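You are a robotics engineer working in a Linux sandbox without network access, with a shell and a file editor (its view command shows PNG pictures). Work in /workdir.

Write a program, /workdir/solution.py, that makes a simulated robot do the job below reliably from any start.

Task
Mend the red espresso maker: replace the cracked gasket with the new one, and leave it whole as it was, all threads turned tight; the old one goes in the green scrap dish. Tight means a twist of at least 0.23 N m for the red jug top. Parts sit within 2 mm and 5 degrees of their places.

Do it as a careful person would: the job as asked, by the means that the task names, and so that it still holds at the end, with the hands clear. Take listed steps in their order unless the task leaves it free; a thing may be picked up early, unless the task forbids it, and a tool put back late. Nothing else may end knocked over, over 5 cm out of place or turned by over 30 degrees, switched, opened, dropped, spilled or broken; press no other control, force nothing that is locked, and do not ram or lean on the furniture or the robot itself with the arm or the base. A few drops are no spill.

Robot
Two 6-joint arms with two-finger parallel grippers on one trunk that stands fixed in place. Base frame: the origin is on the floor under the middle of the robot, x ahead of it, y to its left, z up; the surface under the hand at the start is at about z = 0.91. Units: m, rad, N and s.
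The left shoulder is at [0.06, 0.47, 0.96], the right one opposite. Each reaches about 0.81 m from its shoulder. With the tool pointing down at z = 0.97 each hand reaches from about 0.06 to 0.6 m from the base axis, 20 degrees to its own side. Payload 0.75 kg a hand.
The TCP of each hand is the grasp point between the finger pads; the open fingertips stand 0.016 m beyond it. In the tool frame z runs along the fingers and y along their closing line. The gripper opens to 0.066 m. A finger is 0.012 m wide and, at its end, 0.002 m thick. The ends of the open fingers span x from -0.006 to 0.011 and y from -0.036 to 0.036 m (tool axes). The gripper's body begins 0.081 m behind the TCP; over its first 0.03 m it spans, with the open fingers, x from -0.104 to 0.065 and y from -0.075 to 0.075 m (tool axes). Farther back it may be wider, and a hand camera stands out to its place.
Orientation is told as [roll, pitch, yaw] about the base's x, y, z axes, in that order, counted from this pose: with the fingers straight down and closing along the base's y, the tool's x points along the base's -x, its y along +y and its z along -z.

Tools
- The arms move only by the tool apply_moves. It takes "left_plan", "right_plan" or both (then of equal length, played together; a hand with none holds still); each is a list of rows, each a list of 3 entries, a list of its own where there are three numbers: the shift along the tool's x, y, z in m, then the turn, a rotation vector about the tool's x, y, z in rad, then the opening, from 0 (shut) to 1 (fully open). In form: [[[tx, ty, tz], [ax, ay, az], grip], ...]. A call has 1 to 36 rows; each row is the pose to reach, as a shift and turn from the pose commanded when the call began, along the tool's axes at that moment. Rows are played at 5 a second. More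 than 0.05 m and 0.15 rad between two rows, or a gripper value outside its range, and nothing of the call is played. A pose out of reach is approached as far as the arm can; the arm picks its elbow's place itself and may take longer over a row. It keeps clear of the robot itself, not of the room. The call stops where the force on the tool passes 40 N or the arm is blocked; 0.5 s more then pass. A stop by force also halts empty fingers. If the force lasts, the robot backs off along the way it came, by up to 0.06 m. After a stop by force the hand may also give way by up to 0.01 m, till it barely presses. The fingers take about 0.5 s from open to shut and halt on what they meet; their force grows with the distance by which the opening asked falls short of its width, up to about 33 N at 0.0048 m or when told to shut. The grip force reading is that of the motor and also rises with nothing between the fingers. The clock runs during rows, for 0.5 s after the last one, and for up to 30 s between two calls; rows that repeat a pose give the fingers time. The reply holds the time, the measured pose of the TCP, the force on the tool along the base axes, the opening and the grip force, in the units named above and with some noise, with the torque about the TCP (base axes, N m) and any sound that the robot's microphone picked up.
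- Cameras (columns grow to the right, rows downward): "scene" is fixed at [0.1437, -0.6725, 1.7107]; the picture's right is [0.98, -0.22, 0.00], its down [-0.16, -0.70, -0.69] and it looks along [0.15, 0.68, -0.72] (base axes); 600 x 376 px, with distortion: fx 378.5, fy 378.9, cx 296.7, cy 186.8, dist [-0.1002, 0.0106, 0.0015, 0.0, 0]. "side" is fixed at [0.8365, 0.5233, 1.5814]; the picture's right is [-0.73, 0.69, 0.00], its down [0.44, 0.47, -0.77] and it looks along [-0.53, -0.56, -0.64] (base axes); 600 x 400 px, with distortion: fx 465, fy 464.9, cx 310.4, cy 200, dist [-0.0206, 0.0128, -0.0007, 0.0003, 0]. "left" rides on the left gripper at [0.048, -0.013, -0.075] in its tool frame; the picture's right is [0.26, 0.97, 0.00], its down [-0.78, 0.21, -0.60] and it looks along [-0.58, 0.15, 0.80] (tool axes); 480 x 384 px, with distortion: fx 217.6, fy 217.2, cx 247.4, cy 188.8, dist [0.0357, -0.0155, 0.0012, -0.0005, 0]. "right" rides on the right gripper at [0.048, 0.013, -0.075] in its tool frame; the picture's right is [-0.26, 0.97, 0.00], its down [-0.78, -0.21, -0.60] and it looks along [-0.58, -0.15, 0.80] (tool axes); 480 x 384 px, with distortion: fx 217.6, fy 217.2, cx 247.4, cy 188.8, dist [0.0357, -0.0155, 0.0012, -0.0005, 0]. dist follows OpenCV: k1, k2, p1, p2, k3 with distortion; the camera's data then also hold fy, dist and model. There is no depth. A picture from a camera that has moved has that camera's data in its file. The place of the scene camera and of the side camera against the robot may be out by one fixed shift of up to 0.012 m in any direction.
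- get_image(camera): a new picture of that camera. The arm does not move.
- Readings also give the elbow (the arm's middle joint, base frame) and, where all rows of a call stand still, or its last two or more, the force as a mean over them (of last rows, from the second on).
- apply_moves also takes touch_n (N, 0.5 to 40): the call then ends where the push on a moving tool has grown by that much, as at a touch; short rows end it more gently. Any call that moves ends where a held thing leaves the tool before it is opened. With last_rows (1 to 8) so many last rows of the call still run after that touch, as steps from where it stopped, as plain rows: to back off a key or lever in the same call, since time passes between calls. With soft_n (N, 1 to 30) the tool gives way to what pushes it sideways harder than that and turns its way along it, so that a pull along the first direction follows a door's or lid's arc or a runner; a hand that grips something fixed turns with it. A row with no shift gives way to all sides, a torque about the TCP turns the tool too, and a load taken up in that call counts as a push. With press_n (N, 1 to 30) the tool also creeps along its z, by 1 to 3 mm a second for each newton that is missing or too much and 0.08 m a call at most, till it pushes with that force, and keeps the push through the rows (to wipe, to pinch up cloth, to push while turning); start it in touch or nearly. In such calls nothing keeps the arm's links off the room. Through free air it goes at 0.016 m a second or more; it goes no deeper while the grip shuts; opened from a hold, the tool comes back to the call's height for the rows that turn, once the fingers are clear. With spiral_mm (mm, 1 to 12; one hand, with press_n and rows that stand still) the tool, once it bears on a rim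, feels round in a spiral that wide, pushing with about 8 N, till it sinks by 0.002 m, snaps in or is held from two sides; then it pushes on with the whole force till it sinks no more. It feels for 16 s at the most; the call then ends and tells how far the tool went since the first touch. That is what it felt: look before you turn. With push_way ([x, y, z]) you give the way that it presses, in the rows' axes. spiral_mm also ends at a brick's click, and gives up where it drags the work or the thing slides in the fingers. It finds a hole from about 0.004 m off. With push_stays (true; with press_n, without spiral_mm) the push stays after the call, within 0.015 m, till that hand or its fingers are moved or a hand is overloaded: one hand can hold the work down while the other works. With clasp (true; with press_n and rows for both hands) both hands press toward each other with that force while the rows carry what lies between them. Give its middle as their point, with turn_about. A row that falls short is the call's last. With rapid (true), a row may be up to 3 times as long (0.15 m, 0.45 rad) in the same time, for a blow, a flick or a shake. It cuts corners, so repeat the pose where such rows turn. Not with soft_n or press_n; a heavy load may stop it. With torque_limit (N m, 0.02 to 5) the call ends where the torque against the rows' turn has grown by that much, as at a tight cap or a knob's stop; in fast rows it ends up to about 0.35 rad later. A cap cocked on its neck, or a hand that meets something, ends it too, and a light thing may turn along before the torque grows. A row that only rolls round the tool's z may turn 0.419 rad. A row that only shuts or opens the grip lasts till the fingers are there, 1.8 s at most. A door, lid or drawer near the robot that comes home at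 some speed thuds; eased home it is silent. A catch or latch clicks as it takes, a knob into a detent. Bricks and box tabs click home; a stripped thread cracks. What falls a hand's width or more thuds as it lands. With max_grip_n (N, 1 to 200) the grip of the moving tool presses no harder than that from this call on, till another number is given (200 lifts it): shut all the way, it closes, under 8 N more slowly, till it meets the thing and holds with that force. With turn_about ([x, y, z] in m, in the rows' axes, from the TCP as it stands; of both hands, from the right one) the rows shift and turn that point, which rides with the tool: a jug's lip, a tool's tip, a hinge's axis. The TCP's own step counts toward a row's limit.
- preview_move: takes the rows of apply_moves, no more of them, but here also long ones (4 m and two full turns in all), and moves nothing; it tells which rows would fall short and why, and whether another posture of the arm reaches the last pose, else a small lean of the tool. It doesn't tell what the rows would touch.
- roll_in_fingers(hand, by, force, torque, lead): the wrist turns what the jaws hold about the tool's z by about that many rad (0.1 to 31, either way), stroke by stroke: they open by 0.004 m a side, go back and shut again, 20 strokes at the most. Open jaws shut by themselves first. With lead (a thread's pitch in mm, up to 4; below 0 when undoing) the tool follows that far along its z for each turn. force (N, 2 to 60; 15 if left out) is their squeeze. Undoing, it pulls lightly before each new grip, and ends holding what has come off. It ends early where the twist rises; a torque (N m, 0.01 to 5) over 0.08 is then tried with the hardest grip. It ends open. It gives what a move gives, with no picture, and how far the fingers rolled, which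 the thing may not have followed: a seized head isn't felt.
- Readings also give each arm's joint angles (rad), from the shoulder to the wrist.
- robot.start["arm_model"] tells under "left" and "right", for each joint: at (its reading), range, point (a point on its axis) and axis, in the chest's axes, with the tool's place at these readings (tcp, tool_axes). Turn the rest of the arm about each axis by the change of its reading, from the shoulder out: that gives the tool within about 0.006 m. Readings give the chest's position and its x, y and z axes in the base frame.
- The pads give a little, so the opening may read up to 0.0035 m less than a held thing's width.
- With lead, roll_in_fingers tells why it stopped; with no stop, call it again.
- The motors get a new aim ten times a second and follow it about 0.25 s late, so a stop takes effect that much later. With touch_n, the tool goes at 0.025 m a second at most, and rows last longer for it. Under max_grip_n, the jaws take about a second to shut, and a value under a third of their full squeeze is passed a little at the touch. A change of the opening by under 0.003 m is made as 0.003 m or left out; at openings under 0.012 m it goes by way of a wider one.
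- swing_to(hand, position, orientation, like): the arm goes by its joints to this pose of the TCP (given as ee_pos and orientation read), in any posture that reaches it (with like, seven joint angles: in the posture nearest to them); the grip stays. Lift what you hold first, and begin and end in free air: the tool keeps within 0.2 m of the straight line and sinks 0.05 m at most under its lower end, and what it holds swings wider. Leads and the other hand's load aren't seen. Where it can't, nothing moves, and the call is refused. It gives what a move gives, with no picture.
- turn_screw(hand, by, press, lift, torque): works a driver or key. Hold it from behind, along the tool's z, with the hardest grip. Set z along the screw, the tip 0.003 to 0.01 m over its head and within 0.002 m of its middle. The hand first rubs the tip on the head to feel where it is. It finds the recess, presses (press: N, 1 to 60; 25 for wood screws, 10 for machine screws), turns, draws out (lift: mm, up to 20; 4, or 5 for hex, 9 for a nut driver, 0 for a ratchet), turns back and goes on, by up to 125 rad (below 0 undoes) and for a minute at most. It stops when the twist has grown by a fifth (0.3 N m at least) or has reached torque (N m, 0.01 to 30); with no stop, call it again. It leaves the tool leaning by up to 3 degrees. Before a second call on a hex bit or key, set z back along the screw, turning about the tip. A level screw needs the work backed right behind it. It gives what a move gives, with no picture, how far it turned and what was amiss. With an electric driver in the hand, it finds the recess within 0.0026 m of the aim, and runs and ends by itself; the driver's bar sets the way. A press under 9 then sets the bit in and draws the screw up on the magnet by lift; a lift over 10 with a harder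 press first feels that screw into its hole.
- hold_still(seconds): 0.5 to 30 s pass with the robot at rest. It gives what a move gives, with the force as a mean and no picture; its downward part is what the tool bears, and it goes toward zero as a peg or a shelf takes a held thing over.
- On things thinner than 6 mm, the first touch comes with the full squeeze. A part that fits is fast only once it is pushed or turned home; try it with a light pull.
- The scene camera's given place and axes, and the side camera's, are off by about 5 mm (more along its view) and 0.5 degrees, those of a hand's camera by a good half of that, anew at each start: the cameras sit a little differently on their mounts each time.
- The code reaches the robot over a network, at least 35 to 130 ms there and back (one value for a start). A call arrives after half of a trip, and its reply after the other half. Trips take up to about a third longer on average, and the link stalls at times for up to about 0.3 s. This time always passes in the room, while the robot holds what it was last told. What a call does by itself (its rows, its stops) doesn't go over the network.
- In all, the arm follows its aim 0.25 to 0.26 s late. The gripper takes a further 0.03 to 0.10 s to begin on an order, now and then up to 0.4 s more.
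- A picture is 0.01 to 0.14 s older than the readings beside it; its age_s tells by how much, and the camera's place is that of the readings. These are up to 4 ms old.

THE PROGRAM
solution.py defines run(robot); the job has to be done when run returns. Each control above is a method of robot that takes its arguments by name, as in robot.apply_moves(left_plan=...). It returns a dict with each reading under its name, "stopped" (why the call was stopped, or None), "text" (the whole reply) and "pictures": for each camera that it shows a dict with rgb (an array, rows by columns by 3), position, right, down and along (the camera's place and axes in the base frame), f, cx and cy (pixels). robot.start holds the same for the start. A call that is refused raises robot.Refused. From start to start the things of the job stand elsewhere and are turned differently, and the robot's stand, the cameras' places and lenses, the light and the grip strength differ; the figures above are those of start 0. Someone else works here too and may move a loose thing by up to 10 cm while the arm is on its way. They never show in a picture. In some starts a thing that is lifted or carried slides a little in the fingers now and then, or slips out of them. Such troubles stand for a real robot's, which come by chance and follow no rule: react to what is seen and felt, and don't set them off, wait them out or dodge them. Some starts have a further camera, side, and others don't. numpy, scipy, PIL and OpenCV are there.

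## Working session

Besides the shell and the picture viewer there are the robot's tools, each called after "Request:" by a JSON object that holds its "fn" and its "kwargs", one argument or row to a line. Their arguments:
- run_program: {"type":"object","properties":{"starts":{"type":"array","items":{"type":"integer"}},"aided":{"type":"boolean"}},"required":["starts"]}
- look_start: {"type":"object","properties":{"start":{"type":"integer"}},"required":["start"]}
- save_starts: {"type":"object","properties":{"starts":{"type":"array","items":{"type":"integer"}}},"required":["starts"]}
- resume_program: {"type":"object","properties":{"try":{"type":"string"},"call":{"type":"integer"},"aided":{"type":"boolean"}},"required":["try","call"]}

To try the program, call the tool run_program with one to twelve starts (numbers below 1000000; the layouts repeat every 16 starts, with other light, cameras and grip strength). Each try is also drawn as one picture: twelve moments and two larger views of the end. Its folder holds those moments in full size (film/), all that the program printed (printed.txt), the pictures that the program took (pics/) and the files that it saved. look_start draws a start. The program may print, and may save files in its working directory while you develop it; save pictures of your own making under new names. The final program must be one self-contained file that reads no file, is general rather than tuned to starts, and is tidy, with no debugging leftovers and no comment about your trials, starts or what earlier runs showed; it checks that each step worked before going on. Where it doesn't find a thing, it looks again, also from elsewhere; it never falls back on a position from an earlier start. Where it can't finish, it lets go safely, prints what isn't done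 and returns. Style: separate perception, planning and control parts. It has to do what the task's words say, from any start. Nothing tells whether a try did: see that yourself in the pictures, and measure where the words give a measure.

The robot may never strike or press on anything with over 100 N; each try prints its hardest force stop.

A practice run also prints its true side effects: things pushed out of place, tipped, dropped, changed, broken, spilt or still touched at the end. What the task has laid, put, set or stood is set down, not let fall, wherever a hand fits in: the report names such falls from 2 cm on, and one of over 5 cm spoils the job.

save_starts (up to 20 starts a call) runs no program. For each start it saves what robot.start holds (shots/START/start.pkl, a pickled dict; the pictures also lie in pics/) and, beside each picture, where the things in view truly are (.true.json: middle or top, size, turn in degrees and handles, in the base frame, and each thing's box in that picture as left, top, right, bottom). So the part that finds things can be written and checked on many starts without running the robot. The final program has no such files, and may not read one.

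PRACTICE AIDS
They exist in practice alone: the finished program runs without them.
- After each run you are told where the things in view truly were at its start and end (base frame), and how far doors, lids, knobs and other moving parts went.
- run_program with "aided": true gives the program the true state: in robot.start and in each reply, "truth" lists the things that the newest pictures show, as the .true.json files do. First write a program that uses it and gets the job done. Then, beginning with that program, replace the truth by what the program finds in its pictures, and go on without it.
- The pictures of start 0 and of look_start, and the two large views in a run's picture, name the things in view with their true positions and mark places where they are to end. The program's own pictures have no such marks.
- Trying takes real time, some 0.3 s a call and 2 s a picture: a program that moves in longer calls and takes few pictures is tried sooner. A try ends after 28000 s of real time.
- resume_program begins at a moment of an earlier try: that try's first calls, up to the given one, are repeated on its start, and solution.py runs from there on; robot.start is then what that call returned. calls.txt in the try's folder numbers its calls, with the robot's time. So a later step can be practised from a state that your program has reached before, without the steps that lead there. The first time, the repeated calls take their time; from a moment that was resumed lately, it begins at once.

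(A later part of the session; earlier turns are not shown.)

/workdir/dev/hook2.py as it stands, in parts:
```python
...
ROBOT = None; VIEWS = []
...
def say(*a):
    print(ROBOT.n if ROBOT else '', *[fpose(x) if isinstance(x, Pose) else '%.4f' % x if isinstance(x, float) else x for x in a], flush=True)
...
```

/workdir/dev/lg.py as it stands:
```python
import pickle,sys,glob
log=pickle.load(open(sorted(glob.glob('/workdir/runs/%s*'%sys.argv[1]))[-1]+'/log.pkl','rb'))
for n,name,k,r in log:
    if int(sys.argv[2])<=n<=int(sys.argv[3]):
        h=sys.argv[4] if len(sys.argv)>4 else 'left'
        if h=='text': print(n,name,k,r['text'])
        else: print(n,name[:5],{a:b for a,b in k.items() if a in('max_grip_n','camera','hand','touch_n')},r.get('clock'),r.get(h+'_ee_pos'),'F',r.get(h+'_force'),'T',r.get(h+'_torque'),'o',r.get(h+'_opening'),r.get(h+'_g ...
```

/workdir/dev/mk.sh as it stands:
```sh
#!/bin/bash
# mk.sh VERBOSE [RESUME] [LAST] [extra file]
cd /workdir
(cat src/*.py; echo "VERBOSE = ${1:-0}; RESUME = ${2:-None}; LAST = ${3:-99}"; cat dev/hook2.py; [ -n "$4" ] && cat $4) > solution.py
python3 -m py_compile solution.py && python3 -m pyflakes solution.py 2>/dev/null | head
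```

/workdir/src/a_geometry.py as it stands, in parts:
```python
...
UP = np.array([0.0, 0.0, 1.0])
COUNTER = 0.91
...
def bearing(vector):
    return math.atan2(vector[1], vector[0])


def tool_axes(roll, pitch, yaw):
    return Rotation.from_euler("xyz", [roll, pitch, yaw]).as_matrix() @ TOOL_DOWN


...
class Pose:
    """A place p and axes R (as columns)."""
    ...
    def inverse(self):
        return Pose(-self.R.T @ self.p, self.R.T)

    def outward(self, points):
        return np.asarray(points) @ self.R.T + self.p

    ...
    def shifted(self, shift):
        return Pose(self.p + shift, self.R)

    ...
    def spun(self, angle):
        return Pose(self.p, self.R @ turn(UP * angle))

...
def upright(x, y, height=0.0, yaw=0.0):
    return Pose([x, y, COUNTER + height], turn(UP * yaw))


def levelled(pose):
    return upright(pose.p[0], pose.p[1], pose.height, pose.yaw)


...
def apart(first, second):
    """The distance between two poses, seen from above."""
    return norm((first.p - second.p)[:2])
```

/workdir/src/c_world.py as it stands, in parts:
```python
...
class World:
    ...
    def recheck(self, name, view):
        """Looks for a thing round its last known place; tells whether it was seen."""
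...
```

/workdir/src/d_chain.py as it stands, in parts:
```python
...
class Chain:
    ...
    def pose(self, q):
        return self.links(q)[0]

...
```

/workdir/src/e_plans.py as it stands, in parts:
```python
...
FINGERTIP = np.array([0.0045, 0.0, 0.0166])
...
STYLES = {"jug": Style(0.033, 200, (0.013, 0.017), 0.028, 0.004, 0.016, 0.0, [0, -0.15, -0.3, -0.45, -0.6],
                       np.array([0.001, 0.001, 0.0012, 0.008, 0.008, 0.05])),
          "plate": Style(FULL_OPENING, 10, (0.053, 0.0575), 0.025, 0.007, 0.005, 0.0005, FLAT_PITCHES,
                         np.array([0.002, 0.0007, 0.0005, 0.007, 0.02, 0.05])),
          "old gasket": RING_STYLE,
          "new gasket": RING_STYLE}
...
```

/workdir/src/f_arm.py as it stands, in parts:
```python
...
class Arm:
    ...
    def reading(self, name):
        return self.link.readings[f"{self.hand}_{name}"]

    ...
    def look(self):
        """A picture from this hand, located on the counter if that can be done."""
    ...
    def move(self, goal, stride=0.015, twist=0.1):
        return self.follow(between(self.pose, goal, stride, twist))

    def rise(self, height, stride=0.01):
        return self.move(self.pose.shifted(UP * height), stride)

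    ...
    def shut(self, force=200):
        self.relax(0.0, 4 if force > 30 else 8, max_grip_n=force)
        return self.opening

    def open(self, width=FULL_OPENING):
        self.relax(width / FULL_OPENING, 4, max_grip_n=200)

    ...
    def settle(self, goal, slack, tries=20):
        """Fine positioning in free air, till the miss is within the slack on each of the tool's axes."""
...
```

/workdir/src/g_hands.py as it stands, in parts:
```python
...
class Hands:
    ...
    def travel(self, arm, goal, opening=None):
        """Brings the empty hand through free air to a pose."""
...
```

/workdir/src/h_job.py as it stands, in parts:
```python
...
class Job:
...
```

```bash
cd /workdir; python3 dev/lg.py 032 150 182 | grep -v get_i | cut -c1-200
```

```text
151 apply {} 218.7 [0.353, 0.1053, 0.9902] F [6.5, -6.9, 1.4] T [0.08, 0.09, -0.03] o 0.0156 0.1 q [0.853, 0.499, 0.0, 1.098, 0.096, 1.688, -0.12]
152 apply {} 220.3 [0.3527, 0.1056, 0.9902] F [0.7, -0.5, -1.4] T [0.01, 0.03, -0.01] o 0.0156 0.1 q [0.853, 0.492, 0.0, 1.11, 0.096, 1.676, -0.12]
153 apply {} 222.1 [0.3525, 0.1061, 0.9906] F [4.9, -5.9, 2.4] T [0.07, 0.06, 0.01] o 0.0156 0.1 q [0.853, 0.489, 0.0, 1.114, 0.094, 1.674, -0.12]
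154 apply {'max_grip_n': 12} 224.2 [0.3526, 0.106, 0.9903] F [4.2, -5.5, 4.0] T [0.11, 0.09, -0.01] o 0.0056 10.7 q [0.853, 0.487, 0.0, 1.115, 0.094, 1.67, -0.12]
155 apply {'max_grip_n': 200} 225.7 [0.3526, 0.106, 0.9902] F [3.9, -4.9, 1.9] T [0.08, 0.13, 0.0] o 0.0156 0.1 q [0.853, 0.487, 0.0, 1.117, 0.094, 1.67, -0.12]
156 apply {} 227.1 [0.3521, 0.107, 1.0191] F [-4.9, 6.0, -3.2] T [-0.08, -0.07, 0.02] o 0.0156 0.1 q [0.853, 0.487, 0.0, 1.021, 0.094, 1.768, -0.12]
157 swing {'hand': 'left'} 227.9 [0.3531, 0.106, 1.0238] F [7.7, -8.5, 2.6] T [0.11, 0.05, -0.05] o 0.0156 0.0 q [0.853, 0.476, 0.0, 1.023, 0.096, 1.758, -0.124]
159 apply {} 229.7 [0.3534, 0.1019, 0.9931] F [-7.3, 8.1, -3.7] T [-0.14, -0.08, -0.04] o 0.0156 0.0 q [0.867, 0.55, 0.0, 1.005, 0.073, 1.773, -0.108]
160 apply {} 231.3 [0.3541, 0.1012, 0.9917] F [3.2, -3.3, 0.3] T [-0.08, -0.03, 0.03] o 0.0156 0.1 q [0.867, 0.553, 0.0, 1.007, 0.073, 1.766, -0.105]
161 apply {} 232.9 [0.3538, 0.1026, 0.9937] F [4.7, -6.9, 2.2] T [0.1, 0.09, -0.02] o 0.0156 0.0 q [0.867, 0.545, 0.0, 1.014, 0.07, 1.765, -0.105]
162 apply {} 234.5 [0.3535, 0.1026, 0.9954] F [4.5, -6.0, 1.6] T [0.06, 0.1, -0.01] o 0.0156 0.0 q [0.867, 0.538, 0.0, 1.019, 0.07, 1.761, -0.105]
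164 apply {} 236.6 [0.3549, 0.103, 0.9919] F [4.3, -4.3, 2.0] T [0.07, 0.13, 0.02] o 0.0156 0.1 q [0.853, 0.515, 0.0, 1.066, 0.094, 1.709, -0.105]
165 apply {} 238.2 [0.353, 0.1033, 0.9921] F [-0.7, 0.1, -1.8] T [-0.04, 0.03, -0.01] o 0.0156 0.0 q [0.853, 0.501, 0.0, 1.089, 0.099, 1.688, -0.113]
166 apply {} 239.8 [0.3541, 0.1027, 0.9915] F [0.7, -1.1, 0.2] T [0.05, 0.09, -0.03] o 0.0156 0.0 q [0.855, 0.503, 0.0, 1.086, 0.098, 1.688, -0.117]
167 apply {} 241.4 [0.354, 0.1028, 0.9909] F [5.5, -5.5, 2.3] T [0.12, 0.1, -0.04] o 0.0156 0.0 q [0.855, 0.503, 0.0, 1.087, 0.098, 1.686, -0.12]
168 apply {'max_grip_n': 12} 243.6 [0.3537, 0.103, 0.9903] F [1.6, -2.5, 0.9] T [-0.01, 0.02, -0.03] o 0.0053 14.1 q [0.855, 0.503, 0.0, 1.091, 0.098, 1.684, -0.12]
169 apply {'max_grip_n': 200} 245.0 [0.3536, 0.103, 0.9904] F [2.3, -2.7, 1.5] T [0.0, 0.0, 0.0] o 0.0163 0.0 q [0.855, 0.503, 0.0, 1.091, 0.098, 1.684, -0.12]
170 apply {} 246.5 [0.3538, 0.1045, 1.0188] F [-6.9, 7.9, -4.0] T [-0.11, -0.12, 0.01] o 0.0163 0.1 q [0.853, 0.504, 0.0, 0.995, 0.096, 1.782, -0.122]
171 swing {'hand': 'left'} 247.3 [0.354, 0.1039, 1.0218] F [7.3, -7.3, 3.2] T [0.08, 0.11, 0.01] o 0.0163 0.1 q [0.853, 0.496, 0.0, 0.998, 0.096, 1.773, -0.115]
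173 apply {} 249.0 [0.354, 0.0998, 0.9911] F [-4.6, 5.9, -1.7] T [0.09, 0.11, -0.03] o 0.0163 0.1 q [0.876, 0.555, 0.0, 1.002, 0.056, 1.766, -0.094]
174 apply {} 250.7 [0.3532, 0.0997, 0.9933] F [-3.9, 4.1, -4.2] T [-0.12, -0.09, -0.03] o 0.0163 0.0 q [0.878, 0.553, 0.0, 1.0, 0.056, 1.77, -0.094]
175 apply {} 252.3 [0.3544, 0.0993, 0.9945] F [1.4, -1.9, 1.0] T [-0.01, 0.04, 0.0] o 0.0163 0.0 q [0.878, 0.552, 0.0, 0.997, 0.054, 1.766, -0.094]
177 apply {} 254.3 [0.3543, 0.0998, 0.9922] F [2.0, -2.5, -0.2] T [-0.05, -0.06, 0.0] o 0.0163 0.0 q [0.859, 0.524, 0.0, 1.051, 0.096, 1.714, -0.093]
178 apply {} 255.9 [0.3544, 0.1014, 0.9914] F [-1.4, 0.6, -1.8] T [-0.01, 0.0, 0.01] o 0.0163 0.0 q [0.859, 0.508, 0.0, 1.077, 0.091, 1.689, -0.112]
179 apply {} 257.5 [0.354, 0.1005, 0.9914] F [1.6, -1.4, 1.1] T [0.13, 0.06, -0.01] o 0.0163 0.1 q [0.859, 0.51, 0.0, 1.077, 0.096, 1.688, -0.119]
180 apply {'max_grip_n': 12} 259.7 [0.3539, 0.1001, 0.9913] F [6.0, -5.4, 3.2] T [0.11, 0.14, 0.0] o 0.0036 14.3 q [0.859, 0.508, 0.0, 1.079, 0.096, 1.684, -0.119]
181 apply {} 262.9 [0.4743, 0.1714, 0.9643] F [4.8, -2.4, 2.4] T [0.08, 0.11, -0.01] o 0.0 26.1 q [0.588, 0.679, 0.0, 0.874, 0.094, 1.71, -0.112]
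182 swing {'hand': 'left'} 263.7 [0.4737, 0.1719, 0.9643] F [-5.4, 4.3, -2.6] T [-0.09, -0.05, -0.01] o 0.0 25.6 q [0.588, 0.679, 0.0, 0.874, 0.094, 1.716, -0.112]
```

```bash
cd /workdir; cat > dev/x1.py <<'E'
def experiment(job):
    hands, world = job.hands, job.world; arm = job.arms['left']; name = 'old gasket'; style = STYLES[name]
    spin = bearing(world.places[name].p - arm.chain.shoulder) - world.places[name].yaw
    def grip(pitch, depth):
        axes = tool_axes(0, pitch, 0)
        return Pose([0,0,0]).spun(spin) @ Pose(np.array([0, -0.0255, -depth]) - axes @ FINGERTIP, axes)
    def see():
        v = arm.look(); world.recheck(name, v); p = world.places[name]; return p, upright(p.p[0], p.p[1], 0.0625, p.yaw)
    def tyaw():
        return [t['yaw'] for t in ROBOT.truth if 'boiler' in t['name']][0]
    hands.travel(arm, (levelled(world.places[name]) @ grip(0.115, 0)).shifted(UP * 0.03), 0.014)
    p, ring = see()
    for pitch in (0.115, 0.04, 0.19, -0.03):
        arm.rise(0.006); arm.move(ring @ grip(pitch, -0.006)); arm.settle(ring @ grip(pitch, -0.004), 3 * style.slack); p, ring = see()
        for depth in (0.0002, 0.0005, 0.0008, 0.0011, 0.0014, 0.0017):
            arm.settle(ring @ grip(pitch, depth), style.slack * [0.5, 1, 0.7, 1, 0.5, 1], 10)
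            y0 = tyaw(); before = ring
            w = arm.shut(12); p, ring = see()
            tip = arm.pose.outward(FINGERTIP); m = (ring @ grip(pitch, depth)).inverse() @ arm.pose
            say('pitch %.3f' % math.asin(arm.pose.R[2, 0]), 'tip h %.2f' % ((tip[2] - COUNTER) * 1000), 'ring h %.2f t %.1f' % (p.height * 1000, math.degrees(p.tilt)), 'width %.1f' % (w * 1000), 'F', arm.reading('grasp_force'), 'turn', tyaw() - y0, 'shift %.1f' % (apart(before, ring) * 1000), 'xy', (m.p[:2] * 1000).round(1))
            arm.open(0.014)
            if w > 0.0052: break
Job.steps = lambda job: [('x', lambda: experiment(job))] * 20
E
dev/mk.sh 0 '("032",3)' 3 dev/x1.py
```

```text
(no output)
```

Request:
{"fn": "resume_program", "kwargs": {
  "try": "032_start0",
  "call": 136,
  "aided": true
}}

```text
start 0: the program ran to its end; ended at 538 s after 228 calls; force stops 0; side effects: none; picture: runs/033_start0/film.png
truly, at the start (base frame, m): two-cup boiler middle [0.379, 0.115, 0.939], turned -136.0 degrees; new gasket middle [0.442, -0.023, 0.932], turned -96.0 degrees; red jug top middle [0.387, 0.123, 1.013], turned -136.0 degrees; scrap top [0.485, 0.299, 0.914], turned 148.0 degrees; green scrap dish middle [0.485, 0.299, 0.919], turned 148.0 degrees; spares box middle [0.442, -0.023, 0.92], turned -96.0 degrees; kitchen scale tare button middle [0.664, 0.185, 0.929], slid to -0.0 (shut 0.0, open 0.002)
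truly, at the end (base frame, m): two-cup boiler middle [0.377, 0.12, 0.939], turned -145.0 degrees; two-cup funnel middle [0.377, 0.121, 0.944], turned -153.0 degrees; new gasket middle [0.442, -0.023, 0.932], turned -96.0 degrees; filter plate middle [0.364, 0.369, 0.913], turned -99.0 degrees; red jug top middle [0.36, 0.245, 0.963], turned -77.0 degrees; cracked gasket middle [0.371, 0.112, 0.971], turned -161.0 degrees; scrap top [0.485, 0.299, 0.914], turned 148.0 degrees; spares box middle [0.442, -0.023, 0.92], turned -96.0 degrees; green scrap dish middle [0.485, 0.299, 0.919], turned 148.0 degrees; kitchen scale tare button middle [0.664, 0.185, 0.929], slid to -0.0 (shut 0.0, open 0.002); pantry cupboard drawer middle [0.54, 0.285, 0.781], slid to 0.0 (shut 0.0, open 0.475); saucer middle [0.7, 0.05, 0.918], turned -90.0 degrees; top cutlery unit drawer middle [0.54, -0.148, 0.78], slid to 0.0 (shut 0.0, open 0.475); saucer middle [0.68, -0.09, 0.918], turned -90.0 degrees; kitchen scale middle [0.75, 0.24, 0.919], turned -90.0 degrees
truly, parts that move: kitchen scale tare button slides from 0 (shut) to 2 (open) mm: -0 at the start, -0 to -0 on the way, -0 at the end; pantry cupboard drawer slides from 0 (shut) to 475 (open) mm: 0 at the start, 0 to 0 on the way, 0 at the end; top cutlery unit drawer slides from 0 (shut) to 475 (open) mm: 0 at the start, 0 to 0 on the way, 0 at the end; second cutlery unit drawer slides from 0 (shut) to 475 (open) mm: 0 at the start, 0 to 0 on the way, 0 at the end
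000 turn -2.0000 shift 3.4 xy [ 2.6 -2.1]
199 pitch 0.036 tip h 64.84 ring h 75.36 t 10.0 width 0.0 F 0.1000 turn 0.0000 shift 3.1 xy [0.2 3.3]
207    settle True 7 [-0.2 -0.6  0.1] mm [-0.2 -0.2 -0.1] deg
209 pitch 0.043 tip h 62.46 ring h 67.34 t 5.7 width 0.0 F 6.2000 turn 0.0000 shift 4.7 xy [2.1 5.2]
220    settle False 10 [0.5 0.1 0.1] mm [ 0.3 -0.2  0.1] deg
222 pitch 0.041 tip h 62.02 ring h 63.53 t 8.9 width 0.0 F 6.5000 turn 0.0000 shift 1.5 xy [-0.4 -1.5]
233    settle False 10 [-0.3  0.6  1.2] mm [-0.3  0.4 -0.1] deg
235 pitch 0.035 tip h 62.45 ring h 62.77 t 9.6 width 0.0 F 6.4000 turn 0.0000 shift 0.6 xy [ 0.  -0.3]
240 pitch 0.034 tip h 59.68 ring h 62.53 t 10.2 width 0.0 F 4.0000 turn 0.0000 shift 0.5 xy [-0.1  0.1]
248 pitch 0.036 tip h 60.89 ring h 62.88 t 10.2 width 0.0 F 5.8000 turn 0.0000 shift 0.4 xy [0.6 0.2]
263    settle False 10 [ 0.2  0.5 -0.3] mm [-0.4 -0.4  0. ] deg
265 pitch 0.194 tip h 61.88 ring h 61.58 t 11.7 width 0.0 F 0.1000 turn 0.0000 shift 1.0 xy [-0.6 -1.4]
276    settle False 10 [-0.3 -0.2  0. ] mm [-0.2  0.1  0.1] deg
278 pitch 0.186 tip h 61.74 ring h 61.64 t 11.4 width 0.0 F 3.7000 turn 0.0000 shift 0.0 xy [-0.   0.2]
282 pitch 0.184 tip h 61.65 ring h 61.25 t 12.0 width 0.0 F 0.0000 turn 0.0000 shift 0.1 xy [-0.2  0.1]
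286 pitch 0.183 tip h 61.42 ring h 61.29 t 11.9 width 0.0 F 3.3000 turn 0.0000 shift 0.0 xy [-0.5  0.3]
297    settle False 10 [ 0.3 -0.1  0.5] mm [ 0.  -0.1  0. ] deg
299 pitch 0.191 tip h 63.14 ring h 61.46 t 11.7 width 0.0 F 6.1000 turn 0.0000 shift 0.5 xy [-0.7  0.4]
308    settle True 8 [-0.1  0.1  0.2] mm [-0.3 -0.4  0.1] deg
310 pitch 0.197 tip h 61.84 ring h 61.40 t 11.5 width 0.0 F 0.0000 turn 0.0000 shift 0.1 xy [ 0.2 -0.3]
319 pitch -0.029 tip h 63.24 ring h 62.47 t 10.6 width 0.0 F 6.7000 turn 0.0000 shift 0.3 xy [-0.8 -0.2]
328 pitch -0.035 tip h 61.85 ring h 62.59 t 10.4 width 0.0 F 3.2000 turn 0.0000 shift 0.0 xy [-1.  -0.4]
332 pitch -0.035 tip h 61.85 ring h 62.64 t 10.3 width 0.0 F 0.1000 turn 0.0000 shift 0.1 xy [-0.8 -0.3]
341    settle True 8 [-0.   0.2  0.2] mm [ 0.1 -0.3 -0. ] deg
343 pitch -0.028 tip h 62.43 ring h 62.23 t 10.8 width 0.0 F 6.3000 turn 0.0000 shift 0.1 xy [-0.5 -0.1]
350 pitch -0.022 tip h 61.11 ring h 62.75 t 10.2 width 0.0 F 3.5000 turn 0.0000 shift 0.2 xy [-0.1  0.1]
361    settle False 10 [-1.2 -0.5  1.2] mm [-0.2 -0.2  0. ] deg
363 pitch -0.028 tip h 62.56 ring h 63.68 t 9.9 width 0.0 F 6.0000 turn 0.0000 shift 0.5 xy [0.9 0.4]
364 == DONE pics 28 452s
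```

```bash
cd /workdir; ls; ls src dev runs | head -100; wc -l src/*.py; head -40 runs/033_start0/printed.txt; cat dev/x1.py
```

```text
__pycache__
dev
pics
runs
shots
solution.py
src
start0
dev:
base.py
common.py
crank.py
e1.py
e10.py
e11.py
e12.py
e13.py
e14.py
e15.py
e16.py
e17.py
e18.py
e19.py
e2.py
e20.py
e21.py
e22.py
e23.py
e3.py
e4.py
e5.py
e6.py
e7.py
e8.py
e9.py
h1.py
hm.py
hm2.py
hook.py
hook2.py
j1.py
j2.py
k1.py
k2.py
kin.py
lay.py
lg.py
lib.py
loc.py
mk.sh
mont.py
ov.py
p1.py
p2.py
pl.py
pl2.py
r1.py
r2.py
s1.py
s2.py
s3.py
s4.py
s5.py
s6.py
show.sh
sp.py
src_explore
surv0.pkl
surv1.pkl
surv10.pkl
surv11.pkl
surv12.pkl
surv13.pkl
surv14.pkl
surv15.pkl
surv2.pkl
surv3.pkl
surv4.pkl
surv5.pkl
surv6.pkl
surv7.pkl
surv8.pkl
surv9.pkl
sv.py
t1.py
t2.py
t3.py
t4.py
t5.py
t6.py
t7.py
t8.py
v1.py
va.py
views.py
vw.py
world0.pkl
world1.pkl
world10.pkl
world11.pkl
world12.pkl
world13.pkl
world14.pkl
world15.pkl
world2.pkl
world3.pkl
world4.pkl
world5.pkl
  154 src/a_geometry.py
  320 src/b_counter.py
  350 src/c_things.py
  170 src/c_world.py
  123 src/d_chain.py
  332 src/e_plans.py
  224 src/f_arm.py
  143 src/g_hands.py
  234 src/h_job.py
 2050 total
136 == STEP 3 x pics 0 0s clock 197.7000
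155    settle False 10 [-0.5 -0.3  1.6] mm [-0.   0.7 -0. ] deg
157 pitch 0.105 tip h 62.59 ring h 67.19 t 4.5 width 3.6 F 13.1000 turn -2.0000 shift 1.0 xy [1.8 0.6]
168    settle False 10 [-1.1  0.  -0.1] mm [-0.3 -0.4 -0. ] deg
170 pitch 0.122 tip h 62.21 ring h 66.77 t 5.9 width 3.7 F 14.4000 turn 0.0000 shift 0.7 xy [0.9 0.8]
174 pitch 0.113 tip h 61.85 ring h 64.60 t 4.4 width 4.3 F 14.3000 turn 0.0000 shift 1.1 xy [ 0.6 -0.4]
178 pitch 0.111 tip h 62.12 ring h 66.69 t 3.3 width 4.9 F 10.4000 turn 0.0000 shift 0.7 xy [0.3 0.8]
186 pitch 0.115 tip h 61.13 ring h 61.13 t 2.7 width 5.4 F 14.0000 turn -2.0000 shift 3.4 xy [ 2.6 -2.1]
199 pitch 0.036 tip h 64.84 ring h 75.36 t 10.0 width 0.0 F 0.1000 turn 0.0000 shift 3.1 xy [0.2 3.3]
207    settle True 7 [-0.2 -0.6  0.1] mm [-0.2 -0.2 -0.1] deg
209 pitch 0.043 tip h 62.46 ring h 67.34 t 5.7 width 0.0 F 6.2000 turn 0.0000 shift 4.7 xy [2.1 5.2]
220    settle False 10 [0.5 0.1 0.1] mm [ 0.3 -0.2  0.1] deg
222 pitch 0.041 tip h 62.02 ring h 63.53 t 8.9 width 0.0 F 6.5000 turn 0.0000 shift 1.5 xy [-0.4 -1.5]
233    settle False 10 [-0.3  0.6  1.2] mm [-0.3  0.4 -0.1] deg
235 pitch 0.035 tip h 62.45 ring h 62.77 t 9.6 width 0.0 F 6.4000 turn 0.0000 shift 0.6 xy [ 0.  -0.3]
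240 pitch 0.034 tip h 59.68 ring h 62.53 t 10.2 width 0.0 F 4.0000 turn 0.0000 shift 0.5 xy [-0.1  0.1]
248 pitch 0.036 tip h 60.89 ring h 62.88 t 10.2 width 0.0 F 5.8000 turn 0.0000 shift 0.4 xy [0.6 0.2]
263    settle False 10 [ 0.2  0.5 -0.3] mm [-0.4 -0.4  0. ] deg
265 pitch 0.194 tip h 61.88 ring h 61.58 t 11.7 width 0.0 F 0.1000 turn 0.0000 shift 1.0 xy [-0.6 -1.4]
276    settle False 10 [-0.3 -0.2  0. ] mm [-0.2  0.1  0.1] deg
278 pitch 0.186 tip h 61.74 ring h 61.64 t 11.4 width 0.0 F 3.7000 turn 0.0000 shift 0.0 xy [-0.   0.2]
282 pitch 0.184 tip h 61.65 ring h 61.25 t 12.0 width 0.0 F 0.0000 turn 0.0000 shift 0.1 xy [-0.2  0.1]
286 pitch 0.183 tip h 61.42 ring h 61.29 t 11.9 width 0.0 F 3.3000 turn 0.0000 shift 0.0 xy [-0.5  0.3]
297    settle False 10 [ 0.3 -0.1  0.5] mm [ 0.  -0.1  0. ] deg
299 pitch 0.191 tip h 63.14 ring h 61.46 t 11.7 width 0.0 F 6.1000 turn 0.0000 shift 0.5 xy [-0.7  0.4]
308    settle True 8 [-0.1  0.1  0.2] mm [-0.3 -0.4  0.1] deg
310 pitch 0.197 tip h 61.84 ring h 61.40 t 11.5 width 0.0 F 0.0000 turn 0.0000 shift 0.1 xy [ 0.2 -0.3]
319 pitch -0.029 tip h 63.24 ring h 62.47 t 10.6 width 0.0 F 6.7000 turn 0.0000 shift 0.3 xy [-0.8 -0.2]
328 pitch -0.035 tip h 61.85 ring h 62.59 t 10.4 width 0.0 F 3.2000 turn 0.0000 shift 0.0 xy [-1.  -0.4]
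332 pitch -0.035 tip h 61.85 ring h 62.64 t 10.3 width 0.0 F 0.1000 turn 0.0000 shift 0.1 xy [-0.8 -0.3]
341    settle True 8 [-0.   0.2  0.2] mm [ 0.1 -0.3 -0. ] deg
343 pitch -0.028 tip h 62.43 ring h 62.23 t 10.8 width 0.0 F 6.3000 turn 0.0000 shift 0.1 xy [-0.5 -0.1]
350 pitch -0.022 tip h 61.11 ring h 62.75 t 10.2 width 0.0 F 3.5000 turn 0.0000 shift 0.2 xy [-0.1  0.1]
361    settle False 10 [-1.2 -0.5  1.2] mm [-0.2 -0.2  0. ] deg
363 pitch -0.028 tip h 62.56 ring h 63.68 t 9.9 width 0.0 F 6.0000 turn 0.0000 shift 0.5 xy [0.9 0.4]
364 == DONE pics 28 452s
def experiment(job):
    hands, world = job.hands, job.world; arm = job.arms['left']; name = 'old gasket'; style = STYLES[name]
    spin = bearing(world.places[name].p - arm.chain.shoulder) - world.places[name].yaw
    def grip(pitch, depth):
        axes = tool_axes(0, pitch, 0)
        return Pose([0,0,0]).spun(spin) @ Pose(np.array([0, -0.0255, -depth]) - axes @ FINGERTIP, axes)
    def see():
        v = arm.look(); world.recheck(name, v); p = world.places[name]; return p, upright(p.p[0], p.p[1], 0.0625, p.yaw)
    def tyaw():
        return [t['yaw'] for t in ROBOT.truth if 'boiler' in t['name']][0]
    hands.travel(arm, (levelled(world.places[name]) @ grip(0.115, 0)).shifted(UP * 0.03), 0.014)
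    p, ring = see()
    for pitch in (0.115, 0.04, 0.19, -0.03):
        arm.rise(0.006); arm.move(ring @ grip(pitch, -0.006)); arm.settle(ring @ grip(pitch, -0.004), 3 * style.slack); p, ring = see()
        for depth in (0.0002, 0.0005, 0.0008, 0.0011, 0.0014, 0.0017):
            arm.settle(ring @ grip(pitch, depth), style.slack * [0.5, 1, 0.7, 1, 0.5, 1], 10)
            y0 = tyaw(); before = ring
            w = arm.shut(12); p, ring = see()
            tip = arm.pose.outward(FINGERTIP); m = (ring @ grip(pitch, depth)).inverse() @ arm.pose
            say('pitch %.3f' % math.asin(arm.pose.R[2, 0]), 'tip h %.2f' % ((tip[2] - COUNTER) * 1000), 'ring h %.2f t %.1f' % (p.height * 1000, math.degrees(p.tilt)), 'width %.1f' % (w * 1000), 'F', arm.reading('grasp_force'), 'turn', tyaw() - y0, 'shift %.1f' % (apart(before, ring) * 1000), 'xy', (m.p[:2] * 1000).round(1))
            arm.open(0.014)
            if w > 0.0052: break
Job.steps = lambda job: [('x', lambda: experiment(job))] * 20
```

```bash
cd /workdir; cat src/a_geometry.py src/f_arm.py src/g_hands.py
```

```text
import math
from collections import namedtuple

import cv2
import numpy as np
from scipy.ndimage import map_coordinates
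from scipy.optimize import least_squares
from scipy.spatial.transform import Rotation

HANDS = ("left", "right")
UP = np.array([0.0, 0.0, 1.0])
COUNTER = 0.91
FULL_OPENING = 0.066
TOOL_DOWN = np.diag([-1.0, 1.0, -1.0])


class Trouble(Exception):
    """A step did not work and could not be made good."""


class Setback(Trouble):
    """A step did not work, but may be tried again."""


class Missing(Setback):
    def __init__(self, name):
        super().__init__(f"the {name} is not where it was")
        self.name = name


class Misgrip(Setback):
    def __init__(self, name, width):
        super().__init__(f"the fingers did not close rightly on the {name}")
        self.width = width


# ----------------------------------------------------------------------------
# Geometry
# ----------------------------------------------------------------------------

def turn(vector):
    return cv2.Rodrigues(np.asarray(vector, float))[0]


def turn_of(matrix):
    return Rotation.from_matrix(matrix).as_rotvec()


def squared_up(matrix):
    u, _, vt = np.linalg.svd(matrix)
    return u @ vt


def unit(vector):
    return vector / np.maximum(np.linalg.norm(vector, axis=-1, keepdims=True), 1e-12)


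def norm(vector):
    return float(np.linalg.norm(vector))


def wrapped(angle):
    return (angle + math.pi) % (2 * math.pi) - math.pi


def heading(angle):
    return np.array([math.cos(angle), math.sin(angle), 0.0])


def bearing(vector):
    return math.atan2(vector[1], vector[0])


def tool_axes(roll, pitch, yaw):
    return Rotation.from_euler("xyz", [roll, pitch, yaw]).as_matrix() @ TOOL_DOWN


def circle(radius, height, count=72):
    angle = np.linspace(0, 2 * math.pi, count, endpoint=False)
    return np.c_[radius * np.cos(angle), radius * np.sin(angle), np.full(count, height)]


def disc(radius):
    return cv2.getStructuringElement(cv2.MORPH_ELLIPSE, (2 * radius + 1, 2 * radius + 1))


class Pose:
    """A place p and axes R (as columns)."""

    def __init__(self, p, R=None):
        self.p = np.array(p, float)
        self.R = np.eye(3) if R is None else np.array(R, float)

    def __matmul__(self, other):
        return Pose(self.p + self.R @ other.p, self.R @ other.R)

    def inverse(self):
        return Pose(-self.R.T @ self.p, self.R.T)

    def outward(self, points):
        return np.asarray(points) @ self.R.T + self.p

    def inward(self, points):
        return (np.asarray(points) - self.p) @ self.R

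    def shifted(self, shift):
        return Pose(self.p + shift, self.R)

    def nudged(self, step):
        return Pose(self.p + step[:3], turn(step[3:]) @ self.R)

    def step_to(self, other):
        return np.r_[other.p - self.p, turn_of(other.R @ self.R.T)]

    def swung(self, centre, vector):
        r = turn(vector)
        return Pose(centre + r @ (self.p - centre), r @ self.R)

    def spun(self, angle):
        return Pose(self.p, self.R @ turn(UP * angle))

    @property
    def height(self):
        return float(self.p[2] - COUNTER)

    @property
    def yaw(self):
        return bearing(self.R[:, 0])

    @property
    def tilt(self):
        return math.acos(min(1.0, self.R[2, 2]))


def upright(x, y, height=0.0, yaw=0.0):
    return Pose([x, y, COUNTER + height], turn(UP * yaw))


def levelled(pose):
    return upright(pose.p[0], pose.p[1], pose.height, pose.yaw)


def between(first, last, stride, twist):
    """Poses along the straight way from the first to the last, which is among them."""
    step = first.step_to(last)
    count = max(1, math.ceil(max(norm(step[:3]) / stride, norm(step[3:]) / twist)))
    return [first.nudged(step * k / count) for k in range(1, count + 1)]


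def apart(first, second):
    """The distance between two poses, seen from above."""
    return norm((first.p - second.p)[:2])


# ----------------------------------------------------------------------------
# Control: one arm
# ----------------------------------------------------------------------------

class Link:
    """The robot, with its latest readings."""

    def __init__(self, robot):
        self.robot = robot
        self.readings = robot.start

    def call(self, name, **arguments):
        try:
            reply = getattr(self.robot, name)(**arguments)
        except self.robot.Refused as refusal:
            raise Trouble(f"{name} was refused: {refusal}")
        if "left_ee_pos" in reply:
            self.readings = reply
        return reply

    def view(self, camera):
        return View(camera, self.call("get_image", camera=camera)["pictures"][camera])


class Arm:
    """Moves a hand to true poses. The joints' zero errors are learned from located pictures, and the friction's
    dead band is made up for in the commands."""

    def __init__(self, link, hand, counter):
        self.link, self.hand, self.counter = link, hand, counter
        start = link.robot.start
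        self.chain = Chain(start, hand)
        self.nominal_mount = self.chain.tool.inverse() @ View(hand, start["pictures"][hand]).told
        self.mount = self.nominal_mount
        self.forget()
        self.command = self.read_q()
        self.grip = min(1.0, self.opening / FULL_OPENING)
        self.stickiness = np.full((2, 6), 0.85)

    # What is known about the arm

    def reading(self, name):
        return self.link.readings[f"{self.hand}_{name}"]

    @property
    def opening(self):
        return float(self.reading("opening"))

    def read_q(self):
        """The joint angles, whose readings come in coarse steps, refined by the reading of the tool's pose."""
        q = np.array(self.reading("joint angles"))[JOINTS]
        pose, jacobian = self.chain.jacobian(q)
        miss = pose.step_to(Pose(self.reading("ee_pos"), tool_axes(*self.reading("orientation"))))
        noise = np.diag(np.repeat([0.2, 2.5], 3) ** 2)
        return q + jacobian.T @ np.linalg.solve(jacobian @ jacobian.T + noise, miss)

    @property
    def wrist_torque(self):
        return float(STIFFNESS[5] * abs(self.read_q() - self.command)[5])

    @property
    def balls(self):
        return hand_balls(self.pose, self.opening)

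    def forget(self):
        self.errors = np.zeros(9)
        self.doubt = np.diag(np.r_[0.02, 0.02, 0.03, 0.06, 0.04, 0.04, 0.008, 0.008, 0.004] ** 2)
        self.learned_at = None

    def pose_at(self, q):
        return self.chain.pose(q + self.errors[:6]).shifted(self.errors[6:])

    @property
    def pose(self):
        return self.pose_at(self.read_q())

    def q_for(self, goal, near=None):
        near = self.read_q() if near is None else near
        q, miss = self.chain.solve(goal.shifted(-self.errors[6:]), near + self.errors[:6])
        return q - self.errors[:6], miss

    def learn(self, view):
        """Kalman step on the joints' zero errors and the arm's place in the map."""
        if self.learned_at is not None:
            moved = np.minimum(np.abs(view.q - self.learned_at), 0.3) + 0.01
            self.doubt = self.doubt + np.diag(np.r_[moved * 0.02 ** 2, [moved.max() * 0.001 ** 2] * 3])
        self.learned_at = view.q
        seen = view.pose @ self.mount.inverse()
        before = self.errors
        for _ in range(2):
            jacobian = np.c_[self.chain.jacobian(view.q + self.errors[:6])[1], np.eye(6)[:, :3]]
            miss = self.pose_at(view.q).step_to(seen) + jacobian @ (self.errors - before)
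            noise = np.diag(np.repeat([0.0002, 0.001], 3) ** 2)
            gain = self.doubt @ jacobian.T @ np.linalg.inv(jacobian @ self.doubt @ jacobian.T + noise)
            self.errors = before + gain @ miss
        self.doubt = (np.eye(9) - gain @ jacobian) @ self.doubt

    def look(self):
        """A picture from this hand, located on the counter if that can be done."""
        view = self.link.view(self.hand)
        view.q, view.opening, view.mount = self.read_q(), self.opening, self.mount
        view.pose = self.pose @ self.mount
        if self.counter.locate(view, wide=self.learned_at is None):
            self.learn(view)
        return view

    # Moves

    def sag_and_band(self, q):
        lever = self.chain.load(q)
        sag = lever * [0, 0.07, 0.027, 0, 0, 0]
        band = np.array([0.003, 0.004, 0.004, 0.004, 0.005, 0.005]) + np.abs(lever) * [0, 0.055, 0.025, 0, 0, 0]
        return sag, band

    def _rows(self, commands, grip):
        base = self.chain.pose(self.command).inverse()
        steps = [base @ self.chain.pose(q) for q in commands]
        return [[step.p.tolist(), turn_of(step.R).tolist(), float(grip)] for step in steps]

    def play(self, commands, grip=None, **options):
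        """Sends joint commands as rows; tells why the call was stopped, if it was."""
        self.grip = self.grip if grip is None else grip
        for first in range(0, len(commands), 36):
            part = commands[first:first + 36]
            reply = self.link.call("apply_moves", **{f"{self.hand}_plan": self._rows(part, self.grip)}, **options)
            self.command = part[-1]
            if reply["stopped"]:
                self.swing(self.read_q())
                return reply["stopped"]
        return None

    def _spaced(self, commands, stride=0.04, twist=0.12):
        """The commands with more put between them where a row would be too long."""
        spaced, last = [], self.command
        for q in commands:
            step = self.chain.pose(last).step_to(self.chain.pose(q))
            count = max(1, math.ceil(max(norm(step[:3]) / stride, norm(step[3:]) / twist, np.abs(q - last).max() / 0.3)))
            spaced += [last + (q - last) * k / count for k in range(1, count + 1)]
            last = q
        return spaced

    def _led(self, path):
        """Commands that bring the joints along a path in spite of sag and friction."""
        commands, at = [], self.read_q()
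        for q in path:
            sag, band = self.sag_and_band(q)
            commands.append(q - sag + band * np.clip((q - at) / 0.003, -1, 1))
            at = np.where(np.abs(q - at) > 0.003, q, at)
        return commands

    def follow(self, poses, rest=1):
        """Goes through poses that lie close together, and stays some rows at the last one."""
        q, path = self.read_q(), []
        for pose in poses:
            q, miss = self.q_for(pose, q)
            if miss > 0.002:
                raise Trouble(f"the {self.hand} arm does not reach")
            path.append(q)
        commands = self._spaced(self._led(path))
        return self.play(commands + commands[-1:] * rest)

    def move(self, goal, stride=0.015, twist=0.1):
        return self.follow(between(self.pose, goal, stride, twist))

    def rise(self, height, stride=0.01):
        return self.move(self.pose.shifted(UP * height), stride)

    def screw(self, angle, rise, press):
        """Rolls the wrist about the vertical, while the tool presses down and rises with a thread."""
        first = self.read_q()
        last = self.q_for(self.pose.shifted(UP * rise))[0]
        last[5] += math.copysign(angle, angle * self.chain.jacobian(first)[1][5, 5])
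        lead = self.chain.give(first, press) - self.sag_and_band(first)[0]
        return self.play(self._spaced([first + lead] * 2 + [last + lead] * 2))

    def swing(self, q):
        """Goes by the joints to these angles; this also fixes the commanded pose anew."""
        command = self._led([q])[0]
        pose = self.chain.pose(command)
        orientation = Rotation.from_matrix(pose.R @ TOOL_DOWN).as_euler("xyz")
        self.link.call("swing_to", hand=self.hand, position=pose.p.tolist(), orientation=orientation.tolist(),
                       like=np.insert(command, 2, 0.0).tolist())
        self.command = command

    def relax(self, grip=None, rows=1, press=0.0, **options):
        """Commands the place where the arm is, so that it neither creeps nor pushes, or only presses down."""
        q = self.read_q()
        command = q - self.sag_and_band(q)[0] + self.chain.give(q, press)
        return self.play(self._spaced([command]) + [command] * (rows - 1), grip, **options)

    def shut(self, force=200):
        self.relax(0.0, 4 if force > 30 else 8, max_grip_n=force)
        return self.opening

    def open(self, width=FULL_OPENING):
        self.relax(width / FULL_OPENING, 4, max_grip_n=200)

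    def miss(self, goal):
        """The step from the tool to a goal, along and about the goal's own axes."""
        return (self.pose.step_to(goal).reshape(2, 3) @ goal.R).ravel()

    def settle(self, goal, slack, tries=20):
        """Fine positioning in free air, till the miss is within the slack on each of the tool's axes."""
        for attempt in range(tries):
            q, miss = self.read_q(), self.miss(goal) / slack
            if np.abs(miss).max() < 1:
                if attempt:
                    return True
                self.relax()
                continue
            effect = np.kron(np.eye(2), goal.R.T) @ self.chain.jacobian(q + self.errors[:6])[1] / slack[:, None]
            step = best_joint_step(effect, miss)
            way, driven = np.sign(step), np.flatnonzero(step)
            sag, band = self.sag_and_band(q)
            edges = (way > 0).astype(int), np.arange(6)
            rest = q + step - sag
            drive = self._spaced([rest + way * band * self.stickiness[edges]])
            if self.play(drive + drive[-1:] * 3 + [rest]):
                return False
            short = (q + step - self.read_q()) * way + 0.002 * (np.abs(self.read_q() - q) < 0.3 * np.abs(step))
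            self.stickiness[edges] = np.clip(self.stickiness[edges] + 0.3 * np.isin(range(6), driven) * short / band, 0.4, 1.6)
        return False


# ----------------------------------------------------------------------------
# Control: fetching things and laying them down
# ----------------------------------------------------------------------------

class Hands:
    """Both arms, moving things about."""

    def __init__(self, link, world):
        self.world = world
        self.arms = {hand: Arm(link, hand, world.counter) for hand in HANDS}
        self.planner = Planner(world, {hand: arm.chain for hand, arm in self.arms.items()})
        self.held = None  # The carry that is under way.

    def other(self, arm):
        return self.arms[HANDS[arm.hand == "left"]]

    def travel(self, arm, goal, opening=None):
        """Brings the empty hand through free air to a pose."""
        errors = arm.errors[:6]
        last = arm.chain.posture(goal.shifted(-arm.errors[6:]), FULL_REACH)
        if last is None:
            raise Setback(f"the {arm.hand} arm does not reach")
        for q in plan_route(arm.chain, arm.read_q() + errors, last, arm.opening, self.world.solids(), self.other(arm).balls):
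            arm.swing(q - errors)
        if opening is not None and abs(arm.opening - opening) > 0.003:
            arm.open(opening)

    def retire(self, arm):
        rest = lookouts(arm.hand)[-1]
        if norm(arm.pose.p - rest.p) > 0.03:
            self.travel(arm, rest)

    def search(self, name):
        """Looks from many places for a thing that is not where it was thought to be."""
        for hand, pose in self.planner.vantages(name):
            arm = self.arms[hand]
            self.retire(self.other(arm))
            self.travel(arm, pose)
            if self.world.discover(name, arm.look()):
                return
        raise Trouble(f"the {name} is not to be found")

    def confirm(self, arm, name):
        """Looks at a thing; a setback if it is not about where it was thought to be. Gives its pose."""
        before = self.world.places[name]
        if not self.world.recheck(name, arm.look()):
            raise Missing(name)
        place = self.world.places[name]
        if apart(place, before) > 0.015 or abs(wrapped(place.yaw - before.yaw)) > 0.35:
            raise Setback(f"the {name} has moved")
        return place if place.tilt > 0.06 else levelled(place)

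    def take(self, arm, name, grip):
        """Grips a thing, looking at it on the way in."""
        style = STYLES[name]
        self.travel(arm, (levelled(self.world.places[name]) @ grip).shifted(UP * style.hover), style.opening)
        goal = self.confirm(arm, name) @ grip
        near = goal.shifted(UP * style.near)
        arm.move(near)
        arm.settle(near, 3 * style.slack)
        goal = self.confirm(arm, name) @ grip
        arm.settle(goal, style.slack)
        width = arm.shut(style.force)
        if not style.widths[0] < width < style.widths[1]:
            self.let_go(arm, name)
            raise Misgrip(name, width)

    def let_go(self, arm, name):
        arm.open(STYLES[name].opening)
        arm.rise(STYLES[name].hover)
        self.held = None

    def _guard(self, arm, name, stopped):
        """Checks that a move has left the thing in the fingers."""
        if arm.opening < STYLES[name].widths[0] - 0.002:
            self.world.dropped(name, arm.pose @ self.held.grip.inverse())
            self.let_go(arm, name)
            raise Missing(name)
        if stopped:
            raise Trouble(f"the arm was stopped with the {name}: {stopped}")

    def _regard(self, arm, name):
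        """Looks how the thing sits in the fingers."""
        grip = self.held.grip
        view = arm.look()
        seen = self.world.sight_held(name, view, arm.pose @ grip.inverse())
        if seen is not None:
            self.held = self.held._replace(grip=seen.inverse() @ arm.pose)
        return view

    def deliver(self, carry):
        """Carries the thing that is in the hand to its target, and lays it down."""
        arm, name, world = self.arms[carry.hand], carry.name, self.world
        style, place = STYLES[name], levelled(world.places[name])
        self.held = carry._replace(grip=place.inverse() @ arm.pose)
        path = self.planner.path(carry, place)
        world.lifted(name)
        poses = [pose @ self.held.grip for pose in path]
        self._guard(arm, name, arm.follow(between(arm.pose, poses[0], 0.008, 0.1) + poses[1:]))
        self._regard(arm, name)
        target = carry.target
        seated = "boiler" not in world.load(name) and apart(target, world.places["boiler"]) < 0.01
        near = target.shifted(UP * (style.seat_near if seated else 0.008))
        self._guard(arm, name, arm.move(near @ self.held.grip))
        arm.settle(near @ self.held.grip, 3 * style.slack)
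        self._regard(arm, name)
        if name == "jug":
            if seated:
                arm.settle(near @ self.held.grip, SEAT_SLACK)
            arm.move(target.shifted(UP * -0.002) @ self.held.grip, 0.003)
            self._regard(arm, name)
            height = (arm.pose @ self.held.grip.inverse()).height - target.height
            say("jug height", height)
        else:
            arm.settle(target.shifted(UP * style.drop) @ self.held.grip, SEAT_SLACK if seated else 2 * style.slack)
        self._guard(arm, name, None)
        self.let_go(arm, name)
        world.laid(name, target, seated)
        self.confirm(arm, name)

    def bring(self, name, targets, depth=0.002, keep_turn=False):
        """Brings a thing to one of the places that targets() lists, the best first."""
        for _ in range(8):
            try:
                carry, last_leg = self.planner.leg(name, targets(), depth, keep_turn)
                arm = self.arms[carry.hand]
                say("carry", name, carry.hand, last_leg, carry.target)
                self.retire(self.other(arm))
                self.take(arm, name, carry.grip)
                self.deliver(carry)
                if last_leg:
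                    return arm
            except Missing as missing:
                say("missing", missing.name)
                self.search(missing.name)
            except Misgrip as misgrip:
                say("misgrip", misgrip.width)
                depth += 0.0004 if misgrip.width < STYLES[name].widths[0] else -0.0004
            except Setback as setback:
                say("setback", setback)
        raise Trouble(f"the {name} could not be brought to its place")
```

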